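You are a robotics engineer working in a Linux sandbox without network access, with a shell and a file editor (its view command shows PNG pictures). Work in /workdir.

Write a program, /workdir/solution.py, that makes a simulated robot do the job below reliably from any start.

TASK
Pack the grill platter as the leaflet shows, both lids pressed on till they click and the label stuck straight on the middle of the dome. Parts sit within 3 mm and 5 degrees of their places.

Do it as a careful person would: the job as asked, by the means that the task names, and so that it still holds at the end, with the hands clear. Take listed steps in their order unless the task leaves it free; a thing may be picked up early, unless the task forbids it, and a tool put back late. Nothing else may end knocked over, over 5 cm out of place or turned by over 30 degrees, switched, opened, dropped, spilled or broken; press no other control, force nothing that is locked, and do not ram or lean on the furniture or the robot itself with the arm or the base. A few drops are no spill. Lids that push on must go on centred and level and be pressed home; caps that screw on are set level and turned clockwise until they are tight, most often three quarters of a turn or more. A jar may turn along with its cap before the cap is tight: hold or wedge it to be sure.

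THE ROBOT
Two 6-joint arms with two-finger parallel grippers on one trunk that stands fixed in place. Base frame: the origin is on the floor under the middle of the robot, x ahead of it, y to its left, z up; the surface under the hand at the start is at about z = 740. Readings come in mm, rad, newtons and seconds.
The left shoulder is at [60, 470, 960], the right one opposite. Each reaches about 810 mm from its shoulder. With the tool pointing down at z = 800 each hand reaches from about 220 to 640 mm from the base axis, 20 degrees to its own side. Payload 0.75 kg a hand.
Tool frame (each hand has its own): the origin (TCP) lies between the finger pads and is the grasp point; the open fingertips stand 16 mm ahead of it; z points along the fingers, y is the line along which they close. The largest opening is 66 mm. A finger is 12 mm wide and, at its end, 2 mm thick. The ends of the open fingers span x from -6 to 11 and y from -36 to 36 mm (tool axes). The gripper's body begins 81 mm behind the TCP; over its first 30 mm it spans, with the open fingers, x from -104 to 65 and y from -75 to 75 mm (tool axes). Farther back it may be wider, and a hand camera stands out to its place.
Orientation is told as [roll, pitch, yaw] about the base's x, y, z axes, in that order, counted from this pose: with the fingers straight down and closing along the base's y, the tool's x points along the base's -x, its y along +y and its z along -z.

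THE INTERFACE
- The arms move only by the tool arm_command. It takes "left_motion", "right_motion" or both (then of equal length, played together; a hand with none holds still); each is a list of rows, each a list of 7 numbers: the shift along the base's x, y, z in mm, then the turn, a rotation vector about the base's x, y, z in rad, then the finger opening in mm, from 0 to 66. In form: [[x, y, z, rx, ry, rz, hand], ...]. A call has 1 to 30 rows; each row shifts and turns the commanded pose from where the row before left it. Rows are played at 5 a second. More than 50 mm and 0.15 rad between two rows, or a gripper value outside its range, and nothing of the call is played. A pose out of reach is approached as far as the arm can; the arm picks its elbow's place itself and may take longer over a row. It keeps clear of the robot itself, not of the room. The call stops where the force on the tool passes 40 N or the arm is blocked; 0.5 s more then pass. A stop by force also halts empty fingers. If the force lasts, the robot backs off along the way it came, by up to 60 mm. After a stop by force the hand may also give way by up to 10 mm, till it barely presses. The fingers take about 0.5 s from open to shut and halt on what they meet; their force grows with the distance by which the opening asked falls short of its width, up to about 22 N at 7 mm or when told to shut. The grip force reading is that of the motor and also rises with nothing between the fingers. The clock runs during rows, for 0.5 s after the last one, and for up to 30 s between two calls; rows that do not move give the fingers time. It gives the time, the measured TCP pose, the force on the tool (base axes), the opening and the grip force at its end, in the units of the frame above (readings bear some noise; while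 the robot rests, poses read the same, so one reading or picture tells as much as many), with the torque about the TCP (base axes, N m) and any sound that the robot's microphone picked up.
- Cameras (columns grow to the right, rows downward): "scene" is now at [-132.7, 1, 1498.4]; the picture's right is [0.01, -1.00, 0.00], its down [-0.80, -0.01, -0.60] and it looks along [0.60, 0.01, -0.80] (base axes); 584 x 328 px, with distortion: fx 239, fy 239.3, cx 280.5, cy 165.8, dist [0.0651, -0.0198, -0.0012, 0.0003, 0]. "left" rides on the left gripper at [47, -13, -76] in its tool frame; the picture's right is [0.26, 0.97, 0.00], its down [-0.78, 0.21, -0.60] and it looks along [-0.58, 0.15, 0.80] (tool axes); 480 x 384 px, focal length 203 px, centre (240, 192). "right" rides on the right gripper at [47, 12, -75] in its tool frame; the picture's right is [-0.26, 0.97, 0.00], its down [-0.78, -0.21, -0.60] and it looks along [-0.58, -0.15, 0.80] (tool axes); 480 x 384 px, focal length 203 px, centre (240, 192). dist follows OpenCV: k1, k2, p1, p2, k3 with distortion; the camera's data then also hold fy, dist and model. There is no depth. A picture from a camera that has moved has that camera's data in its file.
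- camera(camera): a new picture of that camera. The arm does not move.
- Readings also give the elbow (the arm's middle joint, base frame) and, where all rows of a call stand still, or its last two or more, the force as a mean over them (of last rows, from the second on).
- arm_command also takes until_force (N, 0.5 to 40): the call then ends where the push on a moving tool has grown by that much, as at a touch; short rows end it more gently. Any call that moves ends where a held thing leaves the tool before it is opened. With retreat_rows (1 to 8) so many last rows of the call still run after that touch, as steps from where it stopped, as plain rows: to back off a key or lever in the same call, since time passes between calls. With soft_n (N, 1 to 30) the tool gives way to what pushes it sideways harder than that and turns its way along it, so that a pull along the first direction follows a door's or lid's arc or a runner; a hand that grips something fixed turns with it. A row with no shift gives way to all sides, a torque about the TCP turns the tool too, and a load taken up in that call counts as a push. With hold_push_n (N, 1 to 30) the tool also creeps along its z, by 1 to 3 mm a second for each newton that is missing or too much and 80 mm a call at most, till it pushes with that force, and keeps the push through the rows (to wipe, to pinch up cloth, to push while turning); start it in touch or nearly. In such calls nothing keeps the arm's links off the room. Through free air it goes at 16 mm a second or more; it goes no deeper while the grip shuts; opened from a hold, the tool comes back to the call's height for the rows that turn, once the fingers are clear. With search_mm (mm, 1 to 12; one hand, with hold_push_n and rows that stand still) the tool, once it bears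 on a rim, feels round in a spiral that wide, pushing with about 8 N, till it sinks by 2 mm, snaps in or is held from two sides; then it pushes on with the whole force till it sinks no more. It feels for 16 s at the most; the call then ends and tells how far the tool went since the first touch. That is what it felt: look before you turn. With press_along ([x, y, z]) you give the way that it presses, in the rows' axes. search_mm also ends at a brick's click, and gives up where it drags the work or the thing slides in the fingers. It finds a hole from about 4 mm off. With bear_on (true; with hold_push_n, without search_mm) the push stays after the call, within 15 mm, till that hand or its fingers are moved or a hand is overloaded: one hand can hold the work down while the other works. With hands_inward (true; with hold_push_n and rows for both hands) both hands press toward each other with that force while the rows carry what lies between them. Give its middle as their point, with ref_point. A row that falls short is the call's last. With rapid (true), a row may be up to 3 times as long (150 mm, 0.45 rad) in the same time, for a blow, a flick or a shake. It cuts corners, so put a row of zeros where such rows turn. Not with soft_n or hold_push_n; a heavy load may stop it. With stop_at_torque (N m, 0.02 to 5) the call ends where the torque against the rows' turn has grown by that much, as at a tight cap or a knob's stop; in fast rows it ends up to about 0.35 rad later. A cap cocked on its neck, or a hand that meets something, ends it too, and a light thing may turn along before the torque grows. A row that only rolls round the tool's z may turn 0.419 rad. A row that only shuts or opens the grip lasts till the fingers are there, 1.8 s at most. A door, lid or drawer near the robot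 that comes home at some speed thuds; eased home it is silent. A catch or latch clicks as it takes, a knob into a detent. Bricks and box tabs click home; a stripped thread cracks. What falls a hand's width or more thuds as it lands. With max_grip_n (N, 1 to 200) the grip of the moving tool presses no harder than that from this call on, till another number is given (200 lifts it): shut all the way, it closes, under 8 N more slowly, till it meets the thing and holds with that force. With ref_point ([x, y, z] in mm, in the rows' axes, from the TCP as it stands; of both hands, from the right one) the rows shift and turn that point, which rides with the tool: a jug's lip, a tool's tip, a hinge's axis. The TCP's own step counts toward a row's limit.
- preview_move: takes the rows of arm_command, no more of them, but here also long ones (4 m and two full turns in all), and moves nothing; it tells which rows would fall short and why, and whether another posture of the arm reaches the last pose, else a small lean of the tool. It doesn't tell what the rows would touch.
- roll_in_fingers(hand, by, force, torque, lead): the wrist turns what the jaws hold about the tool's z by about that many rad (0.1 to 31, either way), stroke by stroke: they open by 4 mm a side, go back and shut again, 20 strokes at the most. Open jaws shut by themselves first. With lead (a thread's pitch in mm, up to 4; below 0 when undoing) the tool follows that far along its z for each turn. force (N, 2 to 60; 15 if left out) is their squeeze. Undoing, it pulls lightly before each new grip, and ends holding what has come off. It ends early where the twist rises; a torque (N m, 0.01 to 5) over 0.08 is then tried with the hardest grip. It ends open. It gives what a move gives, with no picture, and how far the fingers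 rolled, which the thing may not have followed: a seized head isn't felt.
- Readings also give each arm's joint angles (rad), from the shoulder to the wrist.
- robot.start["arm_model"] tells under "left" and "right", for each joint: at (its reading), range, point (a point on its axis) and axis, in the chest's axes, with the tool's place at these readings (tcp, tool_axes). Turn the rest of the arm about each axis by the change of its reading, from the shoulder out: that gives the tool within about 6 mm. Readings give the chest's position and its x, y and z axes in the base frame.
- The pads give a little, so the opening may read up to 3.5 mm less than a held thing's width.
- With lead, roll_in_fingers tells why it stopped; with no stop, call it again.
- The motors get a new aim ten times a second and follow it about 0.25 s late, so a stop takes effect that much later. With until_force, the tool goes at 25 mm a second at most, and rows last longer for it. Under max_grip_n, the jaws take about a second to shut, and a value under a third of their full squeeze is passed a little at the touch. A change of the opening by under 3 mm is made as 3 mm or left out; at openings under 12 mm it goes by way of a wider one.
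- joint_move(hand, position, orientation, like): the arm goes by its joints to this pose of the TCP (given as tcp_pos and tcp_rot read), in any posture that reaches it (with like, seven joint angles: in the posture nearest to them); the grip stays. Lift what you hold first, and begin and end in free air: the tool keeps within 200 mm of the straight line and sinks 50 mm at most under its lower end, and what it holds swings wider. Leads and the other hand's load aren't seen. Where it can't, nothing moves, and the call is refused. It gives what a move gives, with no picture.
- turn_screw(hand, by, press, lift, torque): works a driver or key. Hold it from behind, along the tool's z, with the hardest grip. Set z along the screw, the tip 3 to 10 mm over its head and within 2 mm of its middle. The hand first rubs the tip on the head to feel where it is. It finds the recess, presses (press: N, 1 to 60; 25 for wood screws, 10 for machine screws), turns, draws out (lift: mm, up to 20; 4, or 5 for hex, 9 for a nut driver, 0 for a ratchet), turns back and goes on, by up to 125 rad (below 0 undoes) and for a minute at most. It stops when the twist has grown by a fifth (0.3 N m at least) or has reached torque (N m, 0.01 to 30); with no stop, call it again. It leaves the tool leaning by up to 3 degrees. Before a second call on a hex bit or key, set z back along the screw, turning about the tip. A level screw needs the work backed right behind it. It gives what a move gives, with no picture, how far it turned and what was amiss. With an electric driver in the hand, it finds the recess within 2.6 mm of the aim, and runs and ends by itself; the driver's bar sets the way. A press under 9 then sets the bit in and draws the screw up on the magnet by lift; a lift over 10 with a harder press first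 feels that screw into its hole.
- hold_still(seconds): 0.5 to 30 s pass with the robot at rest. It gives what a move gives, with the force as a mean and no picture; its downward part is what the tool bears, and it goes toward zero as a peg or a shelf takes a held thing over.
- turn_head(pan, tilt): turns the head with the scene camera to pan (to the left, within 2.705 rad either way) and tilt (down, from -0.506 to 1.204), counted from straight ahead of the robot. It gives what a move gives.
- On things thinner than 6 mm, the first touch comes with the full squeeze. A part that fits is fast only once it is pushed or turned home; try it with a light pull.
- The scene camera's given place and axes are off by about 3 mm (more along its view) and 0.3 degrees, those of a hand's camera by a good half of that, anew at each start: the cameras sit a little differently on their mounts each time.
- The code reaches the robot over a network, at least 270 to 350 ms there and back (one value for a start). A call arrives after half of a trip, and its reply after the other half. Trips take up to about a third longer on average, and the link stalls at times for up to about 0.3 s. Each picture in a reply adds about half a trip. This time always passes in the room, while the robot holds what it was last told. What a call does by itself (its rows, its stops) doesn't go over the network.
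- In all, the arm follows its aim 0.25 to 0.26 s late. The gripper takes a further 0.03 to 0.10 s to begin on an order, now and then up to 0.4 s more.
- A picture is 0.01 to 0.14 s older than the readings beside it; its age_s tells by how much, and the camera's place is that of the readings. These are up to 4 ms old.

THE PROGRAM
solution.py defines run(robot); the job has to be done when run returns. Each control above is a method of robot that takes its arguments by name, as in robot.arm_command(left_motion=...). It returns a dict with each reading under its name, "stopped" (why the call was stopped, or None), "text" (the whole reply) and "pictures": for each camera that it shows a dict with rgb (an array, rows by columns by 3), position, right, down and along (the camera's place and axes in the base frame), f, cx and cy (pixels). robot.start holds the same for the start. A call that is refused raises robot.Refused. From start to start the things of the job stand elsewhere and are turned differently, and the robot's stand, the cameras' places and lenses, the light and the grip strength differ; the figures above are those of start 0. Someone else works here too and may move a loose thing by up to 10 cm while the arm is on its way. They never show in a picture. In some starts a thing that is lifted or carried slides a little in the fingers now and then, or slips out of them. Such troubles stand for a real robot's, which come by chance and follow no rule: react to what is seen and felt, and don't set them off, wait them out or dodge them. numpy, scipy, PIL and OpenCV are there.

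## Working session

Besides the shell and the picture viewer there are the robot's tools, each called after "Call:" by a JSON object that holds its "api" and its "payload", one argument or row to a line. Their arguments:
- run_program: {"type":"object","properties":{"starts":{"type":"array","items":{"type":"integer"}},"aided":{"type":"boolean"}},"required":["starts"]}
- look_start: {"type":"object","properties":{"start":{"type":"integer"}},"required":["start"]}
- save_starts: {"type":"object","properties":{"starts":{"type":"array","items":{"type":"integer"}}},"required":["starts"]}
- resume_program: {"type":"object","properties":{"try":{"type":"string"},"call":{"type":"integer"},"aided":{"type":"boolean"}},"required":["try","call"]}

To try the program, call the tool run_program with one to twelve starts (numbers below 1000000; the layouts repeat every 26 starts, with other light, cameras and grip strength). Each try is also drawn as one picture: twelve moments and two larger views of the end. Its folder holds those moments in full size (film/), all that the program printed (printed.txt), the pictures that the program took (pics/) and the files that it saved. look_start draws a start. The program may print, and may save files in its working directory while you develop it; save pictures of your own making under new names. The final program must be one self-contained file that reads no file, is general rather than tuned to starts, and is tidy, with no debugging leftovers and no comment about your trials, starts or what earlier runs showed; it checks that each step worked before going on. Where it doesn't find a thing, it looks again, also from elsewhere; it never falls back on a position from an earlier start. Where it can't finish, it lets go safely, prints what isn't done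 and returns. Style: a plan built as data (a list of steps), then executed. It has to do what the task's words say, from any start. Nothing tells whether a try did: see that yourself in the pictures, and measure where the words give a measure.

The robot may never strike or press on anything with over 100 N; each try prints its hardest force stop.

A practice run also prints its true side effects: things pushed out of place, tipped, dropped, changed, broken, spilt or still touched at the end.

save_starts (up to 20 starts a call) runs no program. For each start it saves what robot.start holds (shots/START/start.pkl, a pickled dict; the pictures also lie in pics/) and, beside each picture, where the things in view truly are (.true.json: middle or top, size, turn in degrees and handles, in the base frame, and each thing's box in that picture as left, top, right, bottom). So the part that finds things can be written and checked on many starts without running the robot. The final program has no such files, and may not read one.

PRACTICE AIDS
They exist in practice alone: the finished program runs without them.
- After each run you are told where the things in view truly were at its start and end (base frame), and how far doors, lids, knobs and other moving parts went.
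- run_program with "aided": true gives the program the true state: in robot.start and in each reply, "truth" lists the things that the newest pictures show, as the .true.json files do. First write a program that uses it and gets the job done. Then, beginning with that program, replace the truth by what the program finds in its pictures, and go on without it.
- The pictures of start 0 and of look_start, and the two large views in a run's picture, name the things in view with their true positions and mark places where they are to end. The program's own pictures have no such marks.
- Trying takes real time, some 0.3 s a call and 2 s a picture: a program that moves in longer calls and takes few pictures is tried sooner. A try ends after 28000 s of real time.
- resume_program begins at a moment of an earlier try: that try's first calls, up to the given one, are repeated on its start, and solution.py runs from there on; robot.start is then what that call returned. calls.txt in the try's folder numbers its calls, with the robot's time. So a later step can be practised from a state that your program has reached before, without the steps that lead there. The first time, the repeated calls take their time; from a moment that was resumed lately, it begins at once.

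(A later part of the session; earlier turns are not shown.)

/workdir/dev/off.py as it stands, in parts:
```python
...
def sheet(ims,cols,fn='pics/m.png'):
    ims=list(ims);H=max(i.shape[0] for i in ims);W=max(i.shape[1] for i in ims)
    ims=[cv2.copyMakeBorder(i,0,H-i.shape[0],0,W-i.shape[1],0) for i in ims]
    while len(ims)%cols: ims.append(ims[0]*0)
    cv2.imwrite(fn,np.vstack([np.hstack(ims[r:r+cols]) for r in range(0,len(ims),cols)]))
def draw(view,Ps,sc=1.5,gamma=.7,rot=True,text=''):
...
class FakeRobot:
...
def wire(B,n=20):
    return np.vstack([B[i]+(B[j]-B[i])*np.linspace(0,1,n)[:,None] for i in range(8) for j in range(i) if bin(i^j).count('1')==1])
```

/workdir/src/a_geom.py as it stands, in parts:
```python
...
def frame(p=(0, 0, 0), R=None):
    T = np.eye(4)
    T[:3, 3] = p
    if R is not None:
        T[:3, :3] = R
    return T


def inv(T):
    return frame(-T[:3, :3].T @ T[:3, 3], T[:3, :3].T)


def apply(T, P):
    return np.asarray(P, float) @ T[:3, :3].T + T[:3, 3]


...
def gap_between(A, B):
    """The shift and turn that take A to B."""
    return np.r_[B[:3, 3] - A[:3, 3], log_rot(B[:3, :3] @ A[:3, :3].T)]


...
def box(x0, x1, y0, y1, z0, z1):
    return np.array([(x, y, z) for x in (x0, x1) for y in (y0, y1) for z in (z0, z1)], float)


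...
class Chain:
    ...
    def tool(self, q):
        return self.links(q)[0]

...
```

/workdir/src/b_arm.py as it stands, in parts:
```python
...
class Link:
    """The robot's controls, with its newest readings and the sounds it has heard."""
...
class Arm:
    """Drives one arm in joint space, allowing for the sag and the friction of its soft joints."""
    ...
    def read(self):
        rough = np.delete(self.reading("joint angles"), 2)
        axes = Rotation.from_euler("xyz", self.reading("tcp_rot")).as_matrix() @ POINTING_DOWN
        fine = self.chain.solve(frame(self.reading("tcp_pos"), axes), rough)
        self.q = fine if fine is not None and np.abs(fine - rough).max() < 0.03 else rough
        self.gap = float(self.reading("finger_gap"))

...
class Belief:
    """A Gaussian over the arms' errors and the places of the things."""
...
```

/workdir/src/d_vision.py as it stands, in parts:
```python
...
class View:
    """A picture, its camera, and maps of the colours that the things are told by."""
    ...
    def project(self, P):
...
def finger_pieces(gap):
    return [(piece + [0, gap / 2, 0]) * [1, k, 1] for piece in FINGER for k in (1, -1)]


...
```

```bash
cd /workdir && cat dev/build.sh dev/rec.py dev/w0.py dev/off.py dev/mont.py dev/crop.py
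```

```text
#!/bin/bash
# build.sh            final program
# build.sh dev [exp]  with the recorder (and an experiment's run)
cd /workdir
cat src/[a-z]_*.py > solution.py
if [ -n "$1" ]; then [ -n "$2" ] && cat $2 >> solution.py; cat dev/rec.py >> solution.py; fi
python3 -m py_compile solution.py && wc -l solution.py


import pickle, traceback
np.set_printoptions(precision=1,suppress=True,linewidth=190,formatter={'float':lambda v:'%5.1f'%v})
KN={'platter tray':'tray','cheese-topped patty':'cheese patty','beef sausage':'sausage','clear dome lid':'dome','platter label':'label'}
def tpose(t): return frame([t['centre'][0],t['centre'][1],t['foot_top_z'][0]],rot_z(math.radians(t['yaw'])))
class Rec:
    def __init__(s,robot):
        s._r=robot; s.start=robot.start; s.Refused=robot.Refused; s.log=[('start',{},s.slim(robot.start))]; s.truth=robot.start.get('truth')
    def slim(s,rep):
        d=dict(rep); d['pictures']={k:{a:b for a,b in p.items() if a!='rgb'} for k,p in rep.get('pictures',{}).items()}; return d
    def __getattr__(s,name):
        def f(**kw):
            try: rep=getattr(s._r,name)(**kw)
            except s.Refused as e:
                s.log.append((name,kw,{'refused':str(e)})); raise
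            s.log.append((name,kw,s.slim(rep))); s.truth=rep.get('truth') or s.truth
            return rep
        return f
_run=run
def run(robot):
    r=Rec(robot)
    try: _run(r)
    except Exception: traceback.print_exc(file=__import__('sys').stdout)
    finally: pickle.dump(r.log,open('log.pkl','wb'))


class W:
    def __init__(s,robot):
        s.robot=robot; s.link=Link(robot); s.belief=B=Belief(); s.left,s.right=Arm(s.link,'left',B),Arm(s.link,'right',B); s.things=[]; s.T={}
        for t in robot.start['truth']:
            k=KN.get(t['name'],t['name']); s.T[k]=tpose(t)
            if k in KINDS: th=Thing(k,B); th.put(tpose(t),RESTING*.4); s.things.append(th)
        th=Thing('dispenser',B); th.put(s.T['label']@frame([0,52.8,-75]),RESTING*.5); s.things.append(th)
        for a in (s.left,s.right):
            v=View(robot.start['pictures'][a.name],a.camera); f=Fit(a,v,[]); f.refine([None],(14,9,5,3,2)); f.keep()
            s.look(a,(30,20,12,7,4,2.5,2),robot.start['pictures'][a.name])
    def get(s,k): return [t for t in s.things if t.kind==k]
    def look(s,a,spans=(12,7,4,2.5,2),pic=None):
        pic=pic or s.link.picture(a.name); a.read()
        k=fading(a.q-a.seen_at); s.belief.loosen(a.wobble,WOBBLE*math.sqrt(1-k*k)+1e-5,k); a.seen_at=a.q
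        v=View(pic,a.camera)
        for p in finger_pieces(a.gap): v.cover(v.hidden,apply(a.pose,p))
        v.hidden=grown(v.hidden,3); before=a.pose
        f=Fit(a,v,s.things); f.refine(s.things,spans); f.keep(); g=gap_between(before,a.pose)
        print(len(s.robot.log)-1,'look',a.name,g[:3],np.degrees(g[3:]),sum(f.support[t][0] for t in s.things),sum(f.support[t][1] for t in s.things))
    def go(s,a,*Ts,settle=False,near=False):
        path=[];q=a.q
        for T in Ts:
            q1=a.joints_for(T,q if near else None); n=int(np.abs(q1-q).max()/0.1)+1; path+=[q+(q1-q)*k/n for k in range(1,n+1)]; q=q1
        a.drive(path); s.rep(a,Ts[-1],'go')
        if settle: s.settle(a,Ts[-1])
    def line(s,a,T,pace=30,settle=False):
        a.line_to(T,pace=pace); s.rep(a,T,'line')
        if settle: s.settle(a,T)
    def settle(s,a,T):
        n=len(s.robot.log); a.settle_at(T); s.rep(a,T,'settle%d'%(len(s.robot.log)-n))
    def rep(s,a,T,tag):
        g=gap_between(a.pose,T); print(len(s.robot.log)-1,tag,a.name,g[:3],np.degrees(g[3:]),'F',a.reading('contact_force'),'gap %.1f'%a.gap)
    def tr(s,*names):
        for t in s.robot.truth:
            if any(n in t['name'] for n in names): print('   truth',t['name'],t['centre'],t['size'],t['yaw'],t['tilt'],t['foot_top_z'])
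def aimed(eye,target,roll=0):
    """tool frame whose camera is at about eye and looks about at target"""
    d=np.array(target,float)-eye; h=math.atan2(d[1],d[0]); dip=math.atan2(-d[2],math.hypot(d[0],d[1]))
    R=leaning(h,math.pi/2-dip-0.35); return frame(np.array(eye)-R@[47,0,-76],R)
import pickle,glob,sys,time
for f in sorted(glob.glob('/workdir/src/[a-z]_*.py')): exec(compile(open(f).read(),f,'exec'))
np.set_printoptions(precision=1,suppress=True,linewidth=190,formatter={'float':lambda v:'%5.1f'%v})
KN={'platter tray':'tray','cheese-topped patty':'cheese patty','beef sausage':'sausage','clear dome lid':'dome','platter label':'label'}
def tpose(t): return frame([t['centre'][0],t['centre'][1],t['foot_top_z'][0]],rot_z(math.radians(t['yaw'])))
def sheet(ims,cols,fn='pics/m.png'):
    ims=list(ims);H=max(i.shape[0] for i in ims);W=max(i.shape[1] for i in ims)
    ims=[cv2.copyMakeBorder(i,0,H-i.shape[0],0,W-i.shape[1],0) for i in ims]
    while len(ims)%cols: ims.append(ims[0]*0)
    cv2.imwrite(fn,np.vstack([np.hstack(ims[r:r+cols]) for r in range(0,len(ims),cols)]))
def draw(view,Ps,sc=1.5,gamma=.7,rot=True,text=''):
    im=(255*np.clip(view.rgb[...,::-1]/255.,0,1)**gamma).astype(np.uint8); im=cv2.resize(im,None,fx=sc,fy=sc,interpolation=cv2.INTER_CUBIC)
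    for P,col in Ps:
        uv,d=view.project(P)
        for u in uv[d>5]:
            u=(u+.5)*sc-.5
            if 0<=u[0]<im.shape[1]-1 and 0<=u[1]<im.shape[0]-1: im[int(u[1]+.5),int(u[0]+.5)]=col
    im=im[::-1,::-1].copy() if rot else im
    cv2.putText(im,text,(3,14),0,.5,(0,255,255)); return im
class FakeRobot:
    class Refused(Exception): pass
    def __init__(s,start): s.start=start
class Replay:
    """Feeds a logged run back to the program."""
    class Refused(Exception): pass
    class End(BaseException): pass
    def __init__(s,folder,stop=None):
        s.log=[]; s.full=pickle.load(open(folder+'/log.pkl','rb')); s.files=sorted(glob.glob(folder+'/pics/*.png')); s.stop=stop
        s.n={c:[f for f in s.files if f.endswith(c+'.png')] for c in('scene','left','right')}
        s.start=s.next('start'); s.truth=s.start.get('truth')
    def next(s,name):
        if len(s.log)>=len(s.full) or (s.stop and len(s.log)>s.stop): raise s.End()
        n,kw,rep=s.full[len(s.log)]
        if n!=name: print('replay diverged at',len(s.log),n,name); raise s.End()
        s.log.append((n,kw,rep))
        if 'refused' in rep: raise s.Refused(rep['refused'])
        rep=dict(rep); rep['pictures']={c:dict(p,rgb=cv2.imread(s.n[c].pop(0))[...,::-1].copy()) for c,p in rep['pictures'].items()}
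        s.truth=rep.get('truth') or getattr(s,'truth',None)
        return rep
    def __getattr__(s,name):
        if name=='truth': raise AttributeError
        return lambda **kw: s.next(name)
def wire(B,n=20):
    return np.vstack([B[i]+(B[j]-B[i])*np.linspace(0,1,n)[:,None] for i in range(8) for j in range(i) if bin(i^j).count('1')==1])
import sys,cv2,numpy as np
# mont.py out cols scale rot files...
out,cols,sc,rot=sys.argv[1],int(sys.argv[2]),float(sys.argv[3]),int(sys.argv[4])
ims=[]
for f in sys.argv[5:]:
    i=cv2.imread(f)
    if rot: i=i[::-1,::-1].copy()
    i=cv2.resize(i,None,fx=sc,fy=sc,interpolation=cv2.INTER_CUBIC if sc>1 else cv2.INTER_AREA)
    cv2.putText(i,f.split('/')[-1][:-4],(3,14),0,0.5,(0,255,255),1)
    ims.append(i)
H=max(i.shape[0] for i in ims);W=max(i.shape[1] for i in ims)
ims=[cv2.copyMakeBorder(i,0,H-i.shape[0],0,W-i.shape[1],0) for i in ims]
while len(ims)%cols: ims.append(ims[0]*0)
cv2.imwrite(out,np.vstack([np.hstack(ims[r:r+cols]) for r in range(0,len(ims),cols)]))
import sys,cv2,numpy as np
# crop.py cols x y w h scale files...
cols,x,y,w,h=map(int,sys.argv[1:6]); sc=float(sys.argv[6]); ims=[]
for f in sys.argv[7:]:
    i=cv2.imread(f)
    if 'scene' not in f: i=i[::-1,::-1]
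    i=(255*(i/255.)**.75).astype(np.uint8); i=cv2.resize(i[y:y+h,x:x+w],None,fx=sc,fy=sc,interpolation=cv2.INTER_CUBIC if sc>=1 else cv2.INTER_AREA); cv2.putText(i,f.split('/')[-1][:-4],(3,14),0,.5,(0,255,255)); ims.append(i)
while len(ims)%cols: ims.append(ims[0]*0)
cv2.imwrite('pics/m.png',np.vstack([np.hstack(ims[r:r+cols]) for r in range(0,len(ims),cols)]))
```

View /workdir/start0/pics/000_scene.png

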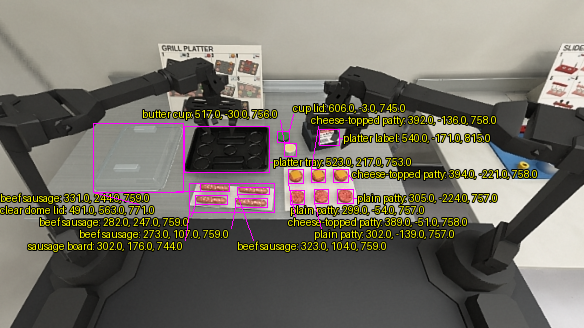

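```bash
cd /workdir && cat dev/exp5.py dev/exp3.py dev/exp6.py; ls runs runs/016_start0 runs/016_start0/* shots/0 shots/0/pics; python3 -c "
import json;d=json.load(open('shots/0/pics/'+sorted(__import__('os').listdir('shots/0/pics'))[-1]));print(d)" | head -c 3000
```

```text
def run(robot):
    w=W(robot); L,R=w.left,w.right; TL=w.T['label']; h=yaw_of(TL)+math.pi/2
    w.go(R,frame(apply(TL,[0,-110,90]),leaning(0.5,0.5))); w.look(R)
    w.go(L,aimed(apply(TL,[-240,-30,80]),apply(TL,[0,0,-20])),near=True); w.look(L)
    def state(tag):
        w.link.picture('left'); w.link.picture('right'); t={KN.get(t['name'],t['name']):t for t in robot.truth}; l,f=t.get('label'),t.get('label feeder')
        rel=apply(inv(tpose(f)),l['centre']) if f and l else None
        print(len(robot.log)-1,tag,'F',R.reading('contact_force')@TL[:3,:3],'tip',apply(inv(TL)@R.pose,[3,0,16]),'label',l and (l['centre'],l['yaw'],l['tilt'],l['foot_top_z']),'rel',rel,f and f['tilt'])
    def side(pitch): return TL[:3,:3]@leaning(math.pi/2,math.pi/2-math.radians(pitch))@rot_z(math.pi/2)
    def tip(x,y,z,pitch): Rg=side(pitch); return frame(apply(TL,[x,y,z])-Rg@[3,0,16],Rg)
    R.grip(20)
    w.go(R,tip(32,-80,30,20)); w.look(R)
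    w.line(R,tip(32,-55,3,20)); w.look(R)
    G=tip(32,-22,3,20); R.line_to(G,pace=8); R.settle_at(G,1.2); R.grip(0,rows=3); state('shut')
    G=R.pose
    for a,up in ((10,2),(20,4),(35,6),(50,10),(60,16),(60,26),(60,40),(50,60)):
        H=TL@frame([14.2,0,up])@frame(R=rot_y(-math.radians(a)))@frame([-14.2,0,0])@inv(TL)
        R.line_to(H@G,pace=8); state(str(a))
def run(robot):
    w=W(robot); L,R=w.left,w.right; TL=w.T['label']; h=yaw_of(TL)+math.pi/2
    w.go(L,frame([380,200,950],leaning(-0.6,0.3))); w.look(L)
    w.go(R,frame(apply(TL,[0,-90,90]),leaning(0.5,0.3))); w.look(R)
    def side(pitch): return leaning(h,math.pi/2-math.radians(pitch))@rot_z(math.pi/2)
    def tip(y,z,pitch,x=0): Rg=side(pitch); return frame(apply(TL,[x,y,z])-Rg@[3,0,16],Rg)
    R.grip(20)
    w.go(R,tip(-90,40,20)); w.look(R)
    Rl=leaning(-0.85,math.radians(72))
    def ltip(z): return frame(apply(TL,[-50,35,z])-Rl@[9,0,16],Rl)
    w.go(L,shifted(ltip(70),[-50,50,0]),near=True); w.look(L); L.grip(20)
    w.line(L,ltip(10),settle=True); print(L.send([[-1,1,-6,0,0,0]]*6)); w.rep(L,ltip(0),"hold")
    w.line(R,tip(-50,3,15),settle=True); w.look(R)
    w.line(R,tip(-19,1,15),pace=8,settle=True); w.link.picture('right'); w.link.picture('left'); w.tr('label')
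    R.grip(0,rows=3); w.rep(R,R.pose,'shut'); w.link.picture('right'); w.link.picture('left'); w.tr('label')
    for k in range(12):
        R.send([np.r_[TL[:3,:3]@[0,-1.5,4],0,0,0]]+[np.zeros(6)]); w.rep(R,tip(-19,1,15),'pull'); w.link.picture('right'); w.tr('label')
    print(w.link.readings['text'])
def run(robot):
    w=W(robot); L,R=w.left,w.right
    w.go(R,frame([380,-150,900],leaning(0.5,0.1))); w.look(R)
    w.go(L,frame([380,200,950],leaning(-0.6,0.3))); w.look(L)
    w.go(L,aimed([330,130,990],[400,-150,990]),near=True); w.look(L)
    out=[]
    for yaw,g in ((0,66),(0,0),(0.78,0),(1.57,0),(1.57,66),(-0.78,0),(-1.57,0),(2.8,0)):
        R.opening=g; w.go(R,frame([380,-150,900],leaning(yaw,0.0))); out.append((w.link.picture('left'),L.camera,R.pose,R.gap,R.q+R.error(R.q)))
    pickle.dump(out,open('hand.pkl','wb'))
runs/016_start0/calls.txt
runs/016_start0/film.png
runs/016_start0/hand.pkl
runs/016_start0/log.pkl
runs/016_start0/printed.txt
runs/016_start0/solution.py

runs:
002_start1
004_start0
005_start0
006_start0
007_start0
008_start0
008_start5
008_start8
009_start0
010_start0
011_start0
012_start0
013_start0
014_start1
014_start19
015_start22
016_start0

runs/016_start0:
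calls.txt
film
film.png
hand.pkl
log.pkl
pics
printed.txt
solution.py

runs/016_start0/film:
00_0s.png
01_6s.png
02_6s.png
03_11s.png
04_18s.png
05_18s.png
06_23s.png
07_23s.png
08_30s.png
09_41s.png
10_41s.png
11_45s.png

runs/016_start0/pics:
000_left.json
000_left.png
000_right.json
000_right.png
000_scene.json
000_scene.png
002_right.json
002_right.png
005_left.json
005_left.png
007_left.json
007_left.png
010_left.json
010_left.png
012_left.json
012_left.png
015_left.json
015_left.png
017_left.json
017_left.png
020_left.json
020_left.png
023_left.json
023_left.png
025_left.json
025_left.png
029_left.json
029_left.png

shots/0:
pics
start.pkl

shots/0/pics:
000_left.json
000_left.png
000_left.true.json
000_right.json
000_right.png
000_right.true.json
000_scene.json
000_scene.png
000_scene.true.json
{'time_s': 0.0, 'things': [{'name': 'platter tray', 'centre': [523.0, 217.0, 753.0], 'size': [320.0, 240.0, 26.0], 'yaw': -88.0, 'tilt': 0, 'foot_top_z': [740.0, 766.0], 'box': [184, 126, 269, 172]}, {'name': 'plain patty', 'centre': [299.0, -54.0, 757.0], 'size': [52.0, 52.0, 18.0], 'yaw': -88.0, 'tilt': 0, 'foot_top_z': [748.0, 766.0], 'box': [290, 190, 304, 204]}, {'name': 'cheese-topped patty', 'centre': [389.0, -51.0, 758.0], 'size': [52.0, 52.0, 20.0], 'yaw': -88.0, 'tilt': 0, 'foot_top_z': [748.0, 768.0], 'box': [288, 169, 303, 183]}, {'name': 'plain patty', 'centre': [302.0, -139.0, 757.0], 'size': [52.0, 52.0, 18.0], 'yaw': -88.0, 'tilt': 0, 'foot_top_z': [748.0, 766.0], 'box': [314, 189, 328, 203]}, {'name': 'cheese-topped patty', 'centre': [392.0, -136.0, 758.0], 'size': [52.0, 52.0, 20.0], 'yaw': -88.0, 'tilt': 0, 'foot_top_z': [748.0, 768.0], 'box': [311, 169, 325, 182]}, {'name': 'plain patty', 'centre': [305.0, -224.0, 757.0], 'size': [52.0, 52.0, 18.0], 'yaw':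 -88.0, 'tilt': 0, 'foot_top_z': [748.0, 766.0], 'box': [337, 189, 353, 203]}, {'name': 'cheese-topped patty', 'centre': [394.0, -221.0, 758.0], 'size': [52.0, 52.0, 20.0], 'yaw': -88.0, 'tilt': 0, 'foot_top_z': [748.0, 768.0], 'box': [333, 169, 348, 182]}, {'name': 'beef sausage', 'centre': [282.0, 247.0, 759.0], 'size': [110.0, 24.0, 23.0], 'yaw': -94.0, 'tilt': 0, 'foot_top_z': [748.0, 771.0], 'box': [195, 195, 227, 204]}, {'name': 'beef sausage', 'centre': [273.0, 107.0, 759.0], 'size': [110.0, 24.0, 23.0], 'yaw': -94.0, 'tilt': 0, 'foot_top_z': [748.0, 771.0], 'box': [235, 198, 267, 207]}, {'name': 'beef sausage', 'centre': [331.0, 244.0, 759.0], 'size': [110.0, 24.0, 23.0], 'yaw': -94.0, 'tilt': 0, 'foot_top_z': [748.0, 771.0], 'box': [200, 183, 229, 191]}, {'name': 'beef sausage', 'centre': [323.0, 104.0, 759.0], 'size': [110.0, 24.0, 23.0], 'yaw': -94.0, 'tilt': 0, 'foot_top_z': [748.0, 771.0], 'box': [237, 187, 269, 194]}, {'name': 'butter cup', 'centre': [517.0, -30.0, 756.0], 'size': [49.0, 49.0, 32.0], 'yaw': -73.0, 'tilt': 0, 'foot_top_z': [740.0, 772.0], 'box': [284, 143, 296, 156]}, {'name': 'platter label', 'centre': [540.0, -171.0, 815.0], 'size': [85.0, 70.0, 0.0], 'yaw': -73.0, 'tilt': 0, 'foot_top_z': [815.0, 816.0], 'box': [319, 129, 339, 145]}, {'name': 'cup lid', 'centre': [606.0, -3.0, 745.0], 'size': [56.0, 56.0, 11.0], 'yaw': -76.0, 'tilt': 0, 'foot_top_z': [740.0, 751.0], 'box': [277, 131, 289, 142]}, {'name': 'clear dome lid', 'centre': [491.0, 563.0, 771.0], 'size': [330.0, 250.0, 62.0], 'yaw': 1.0, 'tilt': 0, 'foot_top_z': [740.0, 802.0], 'box': [93, 123, 183, 192]}, {'name': 'sausage board', 'centre': [302.0, 176.0, 744.0], 'size': [290.0, 90.0, 8.0], 'yaw': -94.0, 'tilt': 0, 'foot_top_z': [740.0, 748.0], 'box': [189, 183, 274, 212]}]}
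```

```bash
cd /workdir && cat dev/t10.py && cat > dev/t11.py <<'E'
exec(open('dev/off.py').read())
D=pickle.load(open('dev/hand.pkl','rb'))
B=[box(-22,22,-76,76,-105,-81),box(22,66,-28,28,-100,-68),box(-28,28,-28,28,-200,-105),box(-104,-28,-28,28,-140,-105)]
ims=[]
for i in (0,1,3,4,6,7):
    pic,cam,T,gap,q=D[i]; v=View(pic,cam)
    Ps=[(apply(T,wire(b,40)),c) for b,c in zip(B,[(0,255,0),(0,0,255),(255,255,0),(255,0,255)])]+[(apply(T,p),(0,255,255)) for p in finger_pieces(gap)]
    im=draw(v,Ps,sc=2.5,gamma=.5)
    c=v.project(apply(T,[[0,0,-90]]))[0][0]; c=((v.size-c)*2.5).astype(int)
    ims.append(im[max(0,c[1]-230):c[1]+230,max(0,c[0]-230):c[0]+230])
sheet(ims,3)
s=pickle.load(open('shots/0/start.pkl','rb')); print(np.round(s['arm_model']['left']['range'],3).tolist())
E
python3 dev/t11.py
```

```text
exec(open('dev/off.py').read())
ims=[]
for pic,cam,T,g,q in pickle.load(open('dev/hand.pkl','rb')):
    v=View(pic,cam); ims.append(draw(v,[(wire(apply(T,box(-104,65,-75,75,-111,-81)),40),(0,255,0)),(apply(T,[[0,0,z] for z in range(-200,17,10)]),(0,0,255))],sc=2,gamma=.55)[140:640,230:710])
sheet(ims,4)
[[-3.054, 3.054], [-1.815, 1.222], [0.0, 0.0], [0.035, 3.107], [-3.054, 3.054], [-1.833, 2.199], [-3.054, 3.054]]
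```

View /workdir/pics/m.png

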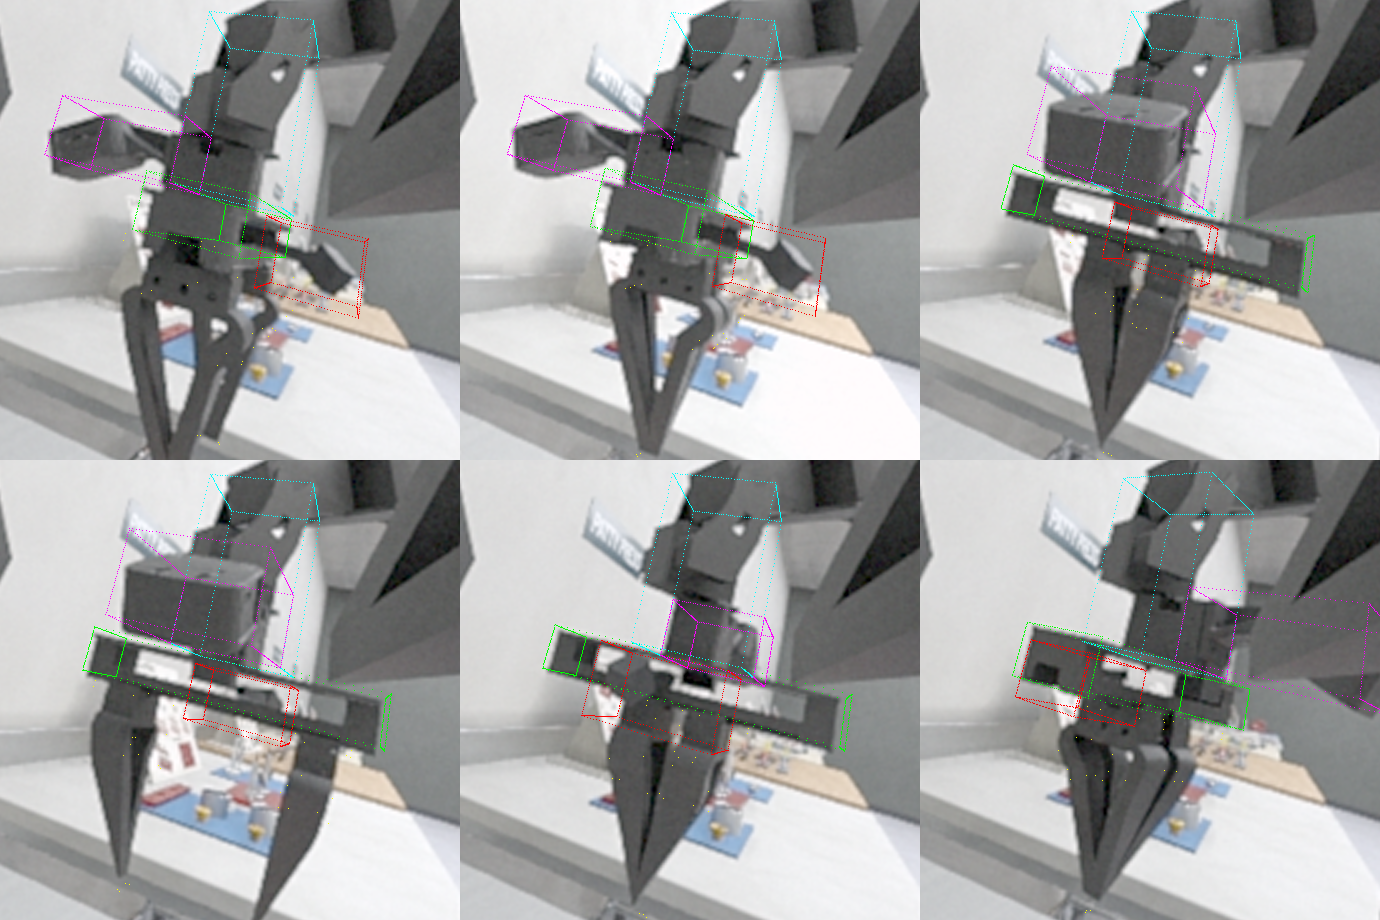

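```bash
cd /workdir
cat > dev/t12.py <<'E'
exec(open('dev/off.py').read())
for run in ('runs/015_start22','runs/014_start1'):
    log=pickle.load(open(run+'/log.pkl','rb'))
    st=pickle.load(open('shots/%s/start.pkl'%run.split('start')[1],'rb'))
    link=Link(FakeRobot(st)); B=Belief(); arms={n:Arm(link,n,B) for n in('left','right')}
    for i,(n,kw,rep) in enumerate(log[:40]):
        if 't' in rep: link.readings=rep
        if n=='camera' and kw['camera']!='scene':
            a=arms[kw['camera']]; a.read(); p=rep['pictures'][a.name]
            u,_,vt=np.linalg.svd(np.array([p['right'],p['down'],p['along']]).T)
            T=frame(p['position'],u@vt)@inv(a.lens); g=gap_between(a.chain.tool(a.q),T)
            print(i,a.name,np.round(g[:3],2).tolist(),np.round(g[3:]*1000,1).tolist())
print(p); print(log[3][2]['text']); print({k:v for k,v in log[3][2].items() if k not in('text','truth','pictures')}, log[3][2]['pictures'].keys())
import json
for s in range(26):
    t=json.load(open(f'shots/{s}/pics/000_scene.true.json'))['things']; d={}
    for x in t: d.setdefault(x['name'],x)
    print(s,' '.join('%s(%d,%d,%d)'%(k[:5],*d[k]['centre'][:2],d[k]['yaw']) for k in('platter tray','sausage board','patty board','butter cup','cup lid','platter label','clear dome lid') if k in d), set(x['foot_top_z'][0] for x in t), set(d)-{'platter tray','sausage board','patty board','butter cup','cup lid','platter label','clear dome lid','plain patty','cheese-topped patty','beef sausage','label feeder'})
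E
python3 dev/t12.py
```

```text
2 right [0.35, -0.29, -0.33] [-0.2, -0.2, 1.6]
4 left [0.68, 0.19, -0.1] [-0.5, -0.4, -1.0]
8 right [0.79, -0.45, -0.14] [-5.9, -2.6, -3.4]
10 right [0.57, 0.45, -0.8] [-1.5, -1.5, -0.3]
14 left [0.29, 0.37, -0.41] [2.1, 0.9, 0.5]
15 right [0.23, 0.44, 0.11] [-1.9, -1.5, -0.4]
17 left [0.27, 0.37, -0.35] [1.5, 0.7, 0.4]
18 right [0.33, 0.52, 0.5] [-2.2, -1.8, 0.1]
20 left [0.15, 0.56, -0.35] [1.7, 0.6, 0.1]
21 right [0.87, 0.56, 0.22] [-1.0, -2.4, -1.1]
23 left [0.04, 0.56, -0.3] [2.1, 1.0, 0.0]
24 right [0.53, 0.21, -0.4] [-0.9, -1.0, -1.9]
26 left [0.34, 0.67, -0.47] [0.5, 1.4, -1.6]
27 right [0.35, 0.27, -0.21] [-2.9, -0.3, -2.7]
29 left [0.23, 0.67, -0.41] [0.8, 1.7, -1.7]
30 right [0.72, 0.26, -0.3] [-0.4, -1.1, -1.7]
32 left [0.22, 0.67, -0.43] [1.0, 1.9, -1.7]
33 right [0.33, -0.09, -0.23] [-1.6, 0.1, -2.2]
2 right [0.18, -0.46, -0.56] [0.2, -0.3, 0.3]
7 right [1.59, 0.7, 0.44] [1.9, -0.4, -0.0]
8 right [1.6, 0.71, 0.43] [2.0, -0.4, 0.0]
11 right [1.02, 0.77, 0.25] [0.8, 0.3, -1.0]
13 right [1.07, 0.54, 0.07] [1.3, -0.6, -0.1]
15 right [1.21, 0.74, 0.03] [1.5, -0.6, 0.4]
17 right [1.29, 0.28, 0.35] [0.6, -1.2, 0.8]
19 right [1.32, 0.55, 0.17] [0.8, 0.0, 0.4]
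20 right [1.32, 0.55, 0.28] [0.7, -0.0, 0.4]
26 right [1.22, 0.63, 0.37] [0.6, -2.1, 0.2]
28 right [1.24, 0.73, 0.32] [0.7, -1.8, -1.1]
{'position': array([560.6, -85.9, 834.3]), 'right': array([  0.1,  -0.3,   0.9]), 'down': array([ -0.8,  -0.6,  -0.1]), 'along': array([  0.6,  -0.7,  -0.3]), 'f': 203.0, 'cx': 240.0, 'cy': 192.0, 'age_s': 0.043}
t: 5.2
left_tcp_pos: [329.5, 130.5, 989.0]
left_tcp_rot: [0.009, 0.007, -0.002]
left_contact_force: [-0.6, 0.7, -0.8]
left_mean force: [-0.68, 1.13, -0.53]
left_moment: [-0.01, 0.0, -0.03]
left_finger_gap: 65.9
left_gripper_force: 0.0
left_joint angles: [0.901, 0.276, 0.0, 1.442, 0.0, 1.436, 0.897]
left_elbow: [146.0, 360.7, 1232.1]
right_tcp_pos: [561.8, -151.2, 903.7]
right_tcp_rot: [-0.045, -0.494, 0.538]
right_contact_force: [-1.2, -1.4, 0.7]
right_mean force: [0.0, -0.3, 1.64]
right_moment: [-0.02, 0.08, 0.0]
right_finger_gap: 19.9
right_gripper_force: 0.1
right_joint angles: [0.59, 0.59, 0.0, 1.309, -0.101, 0.754, 0.117]
right_elbow: [240.1, -350.2, 1176.2]
right joints allow a turn about the tool's z of: [2.793, -3.142]
chest position: [-0.2, 0.1, 960.1]
chest axes: [[1.0, 0.0, 0.0], [0.0, 1.0, 0.0], [0.0, 0.0, 1.0]]
head pan, tilt: [0.206, 1.038]
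{'stopped': None, 't': 5.2, 'left_tcp_pos': [329.5, 130.5, 989.0], 'left_tcp_rot': [0.009, 0.007, -0.002], 'left_contact_force': [-0.6, 0.7, -0.8], 'left_mean force': [-0.68, 1.13, -0.53], 'left_moment': [-0.01, 0.0, -0.03], 'left_finger_gap': 65.9, 'left_gripper_force': 0.0, 'left_joint angles': [0.901, 0.276, 0.0, 1.442, 0.0, 1.436, 0.897], 'left_elbow': [146.0, 360.7, 1232.1], 'right_tcp_pos': [561.8, -151.2, 903.7], 'right_tcp_rot': [-0.045, -0.494, 0.538], 'right_contact_force': [-1.2, -1.4, 0.7], 'right_mean force': [0.0, -0.3, 1.64], 'right_moment': [-0.02, 0.08, 0.0], 'right_finger_gap': 19.9, 'right_gripper_force': 0.1, 'right_joint angles': [0.59, 0.59, 0.0, 1.309, -0.101, 0.754, 0.117], 'right_elbow': [240.1, -350.2, 1176.2], "right joints allow a turn about the tool's z of": [2.793, -3.142], 'chest position': [-0.2, 0.1, 960.1], 'chest axes': [[1.0, 0.0, 0.0], [0.0, 1.0, 0.0], [0.0, 0.0, 1.0]], 'head pan, tilt': [0.206, 1.038]} dict_keys([])
0 platt(523,217,-88) sausa(302,176,-94) butte(517,-30,-73) cup l(606,-3,-76) platt(540,-171,-73) clear(491,563,1) {740.0, 748.0, 815.0} set()
1 platt(514,201,-90) sausa(297,151,-86) butte(516,-17,-109) cup l(604,-26,-72) platt(666,-174,-103) clear(469,549,7) {740.0, 748.0, 815.0} set()
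2 platt(504,217,-87) patty(348,-171,-98) butte(517,-72,-85) cup l(588,1,-96) platt(550,-200,-102) clear(453,578,-2) {740.0, 748.0, 815.0} set()
3 platt(541,189,-92) sausa(342,236,-94) butte(540,-30,-94) cup l(614,-35,-90) platt(607,-144,-103) clear(470,532,-1) {740.0, 748.0, 815.0} set()
4 platt(499,105,-86) sausa(302,75,-92) butte(519,-141,-85) cup l(616,-127,-67) platt(696,-208,-96) clear(424,466,-2) {740.0, 748.0, 815.0} set()
5 platt(521,183,-88) sausa(303,207,-91) butte(505,-42,-99) cup l(600,-32,-105) platt(667,-144,-86) clear(439,558,-2) {740.0, 748.0, 815.0} set()
6 platt(497,217,-87) sausa(300,194,-88) butte(521,2,-82) cup l(633,-60,-121) platt(529,-236,-55) clear(434,571,-5) {740.0, 748.0, 815.0} set()
7 platt(490,220,-90) sausa(307,168,-90) butte(513,-73,-101) cup l(595,-6,-110) platt(571,-166,-88) clear(456,545,8) {740.0, 748.0, 815.0} set()
8 platt(501,214,-93) patty(356,-158,-92) butte(499,-29,-85) cup l(614,-35,-98) platt(516,-151,-99) clear(532,527,-2) {740.0, 748.0, 815.0} set()
9 platt(512,194,-90) patty(350,-145,-97) butte(506,-49,-83) cup l(626,-21,-78) platt(516,-212,-64) clear(438,551,-18) {740.0, 748.0, 815.0} set()
10 platt(493,200,-90) patty(372,-114,-91) butte(512,-27,-82) cup l(595,-27,-92) platt(587,-154,-80) clear(457,576,12) {740.0, 748.0, 815.0} set()
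11 platt(519,38,-90) sausa(332,81,-91) butte(549,-192,-86) cup l(644,-207,-102) platt(542,-336,-83) clear(503,411,0) {740.0, 748.0, 815.0} set()
12 platt(516,217,-91) sausa(305,205,-93) butte(516,7,-81) cup l(599,-5,-82) platt(559,-180,-66) clear(445,571,-16) {740.0, 748.0, 815.0} set()
13 platt(549,156,-91) sausa(339,171,-92) butte(565,-93,-107) cup l(644,-65,-85) platt(700,-239,-82) clear(506,506,14) {740.0, 748.0, 815.0} set()
14 platt(518,58,-91) patty(400,-289,-81) butte(564,-166,-88) cup l(684,-162,-119) platt(665,-336,-62) clear(509,385,1) {740.0, 748.0, 815.0} set()
15 platt(523,202,-96) patty(347,-172,-93) butte(514,-51,-95) cup l(598,-35,-116) platt(630,-159,-110) clear(464,536,2) {740.0, 748.0, 815.0} set()
16 platt(513,187,-93) sausa(308,208,-90) butte(521,-20,-88) cup l(604,-41,-89) platt(542,-217,-88) clear(431,536,5) {740.0, 748.0, 815.0} set()
17 platt(497,219,-88) patty(339,-110,-87) butte(511,9,-92) cup l(492,-78,-91) platt(529,-203,-122) clear(431,556,7) {740.0, 748.0, 815.0} set()
18 platt(529,204,-82) sausa(301,214,-93) butte(518,-51,-89) cup l(593,-25,-90) platt(637,-132,-96) clear(419,572,-9) {740.0, 748.0, 815.0} set()
19 platt(503,197,-82) sausa(297,193,-92) butte(510,-28,-90) cup l(598,-34,-99) platt(645,-177,-83) clear(454,525,1) {740.0, 748.0, 815.0} set()
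20 platt(493,200,-90) sausa(304,217,-87) butte(511,-48,-91) cup l(592,-45,-85) platt(672,-103,-99) clear(434,534,8) {740.0, 748.0, 815.0} set()
21 platt(514,106,-89) patty(345,-221,-89) butte(512,-171,-76) cup l(591,-123,-88) platt(671,-195,-110) clear(444,449,13) {740.0, 748.0, 815.0} set()
22 platt(493,201,-90) sausa(305,208,-92) butte(512,-39,-65) cup l(609,-27,-97) platt(583,-183,-69) clear(459,543,-14) {740.0, 748.0, 815.0} set()
23 platt(516,201,-94) patty(344,-134,-93) butte(511,-16,-82) cup l(621,-29,-124) platt(557,-146,-90) clear(539,554,-8) {740.0, 748.0, 815.0} set()
24 platt(497,205,-89) sausa(298,211,-95) butte(509,-5,-111) cup l(515,-89,-107) platt(582,-151,-86) clear(411,540,-5) {740.0, 748.0, 815.0} set()
25 platt(504,202,-92) patty(355,-135,-91) butte(508,-10,-97) cup l(581,-8,-89) platt(583,-137,-118) clear(432,557,12) {740.0, 748.0, 815.0} set()
```

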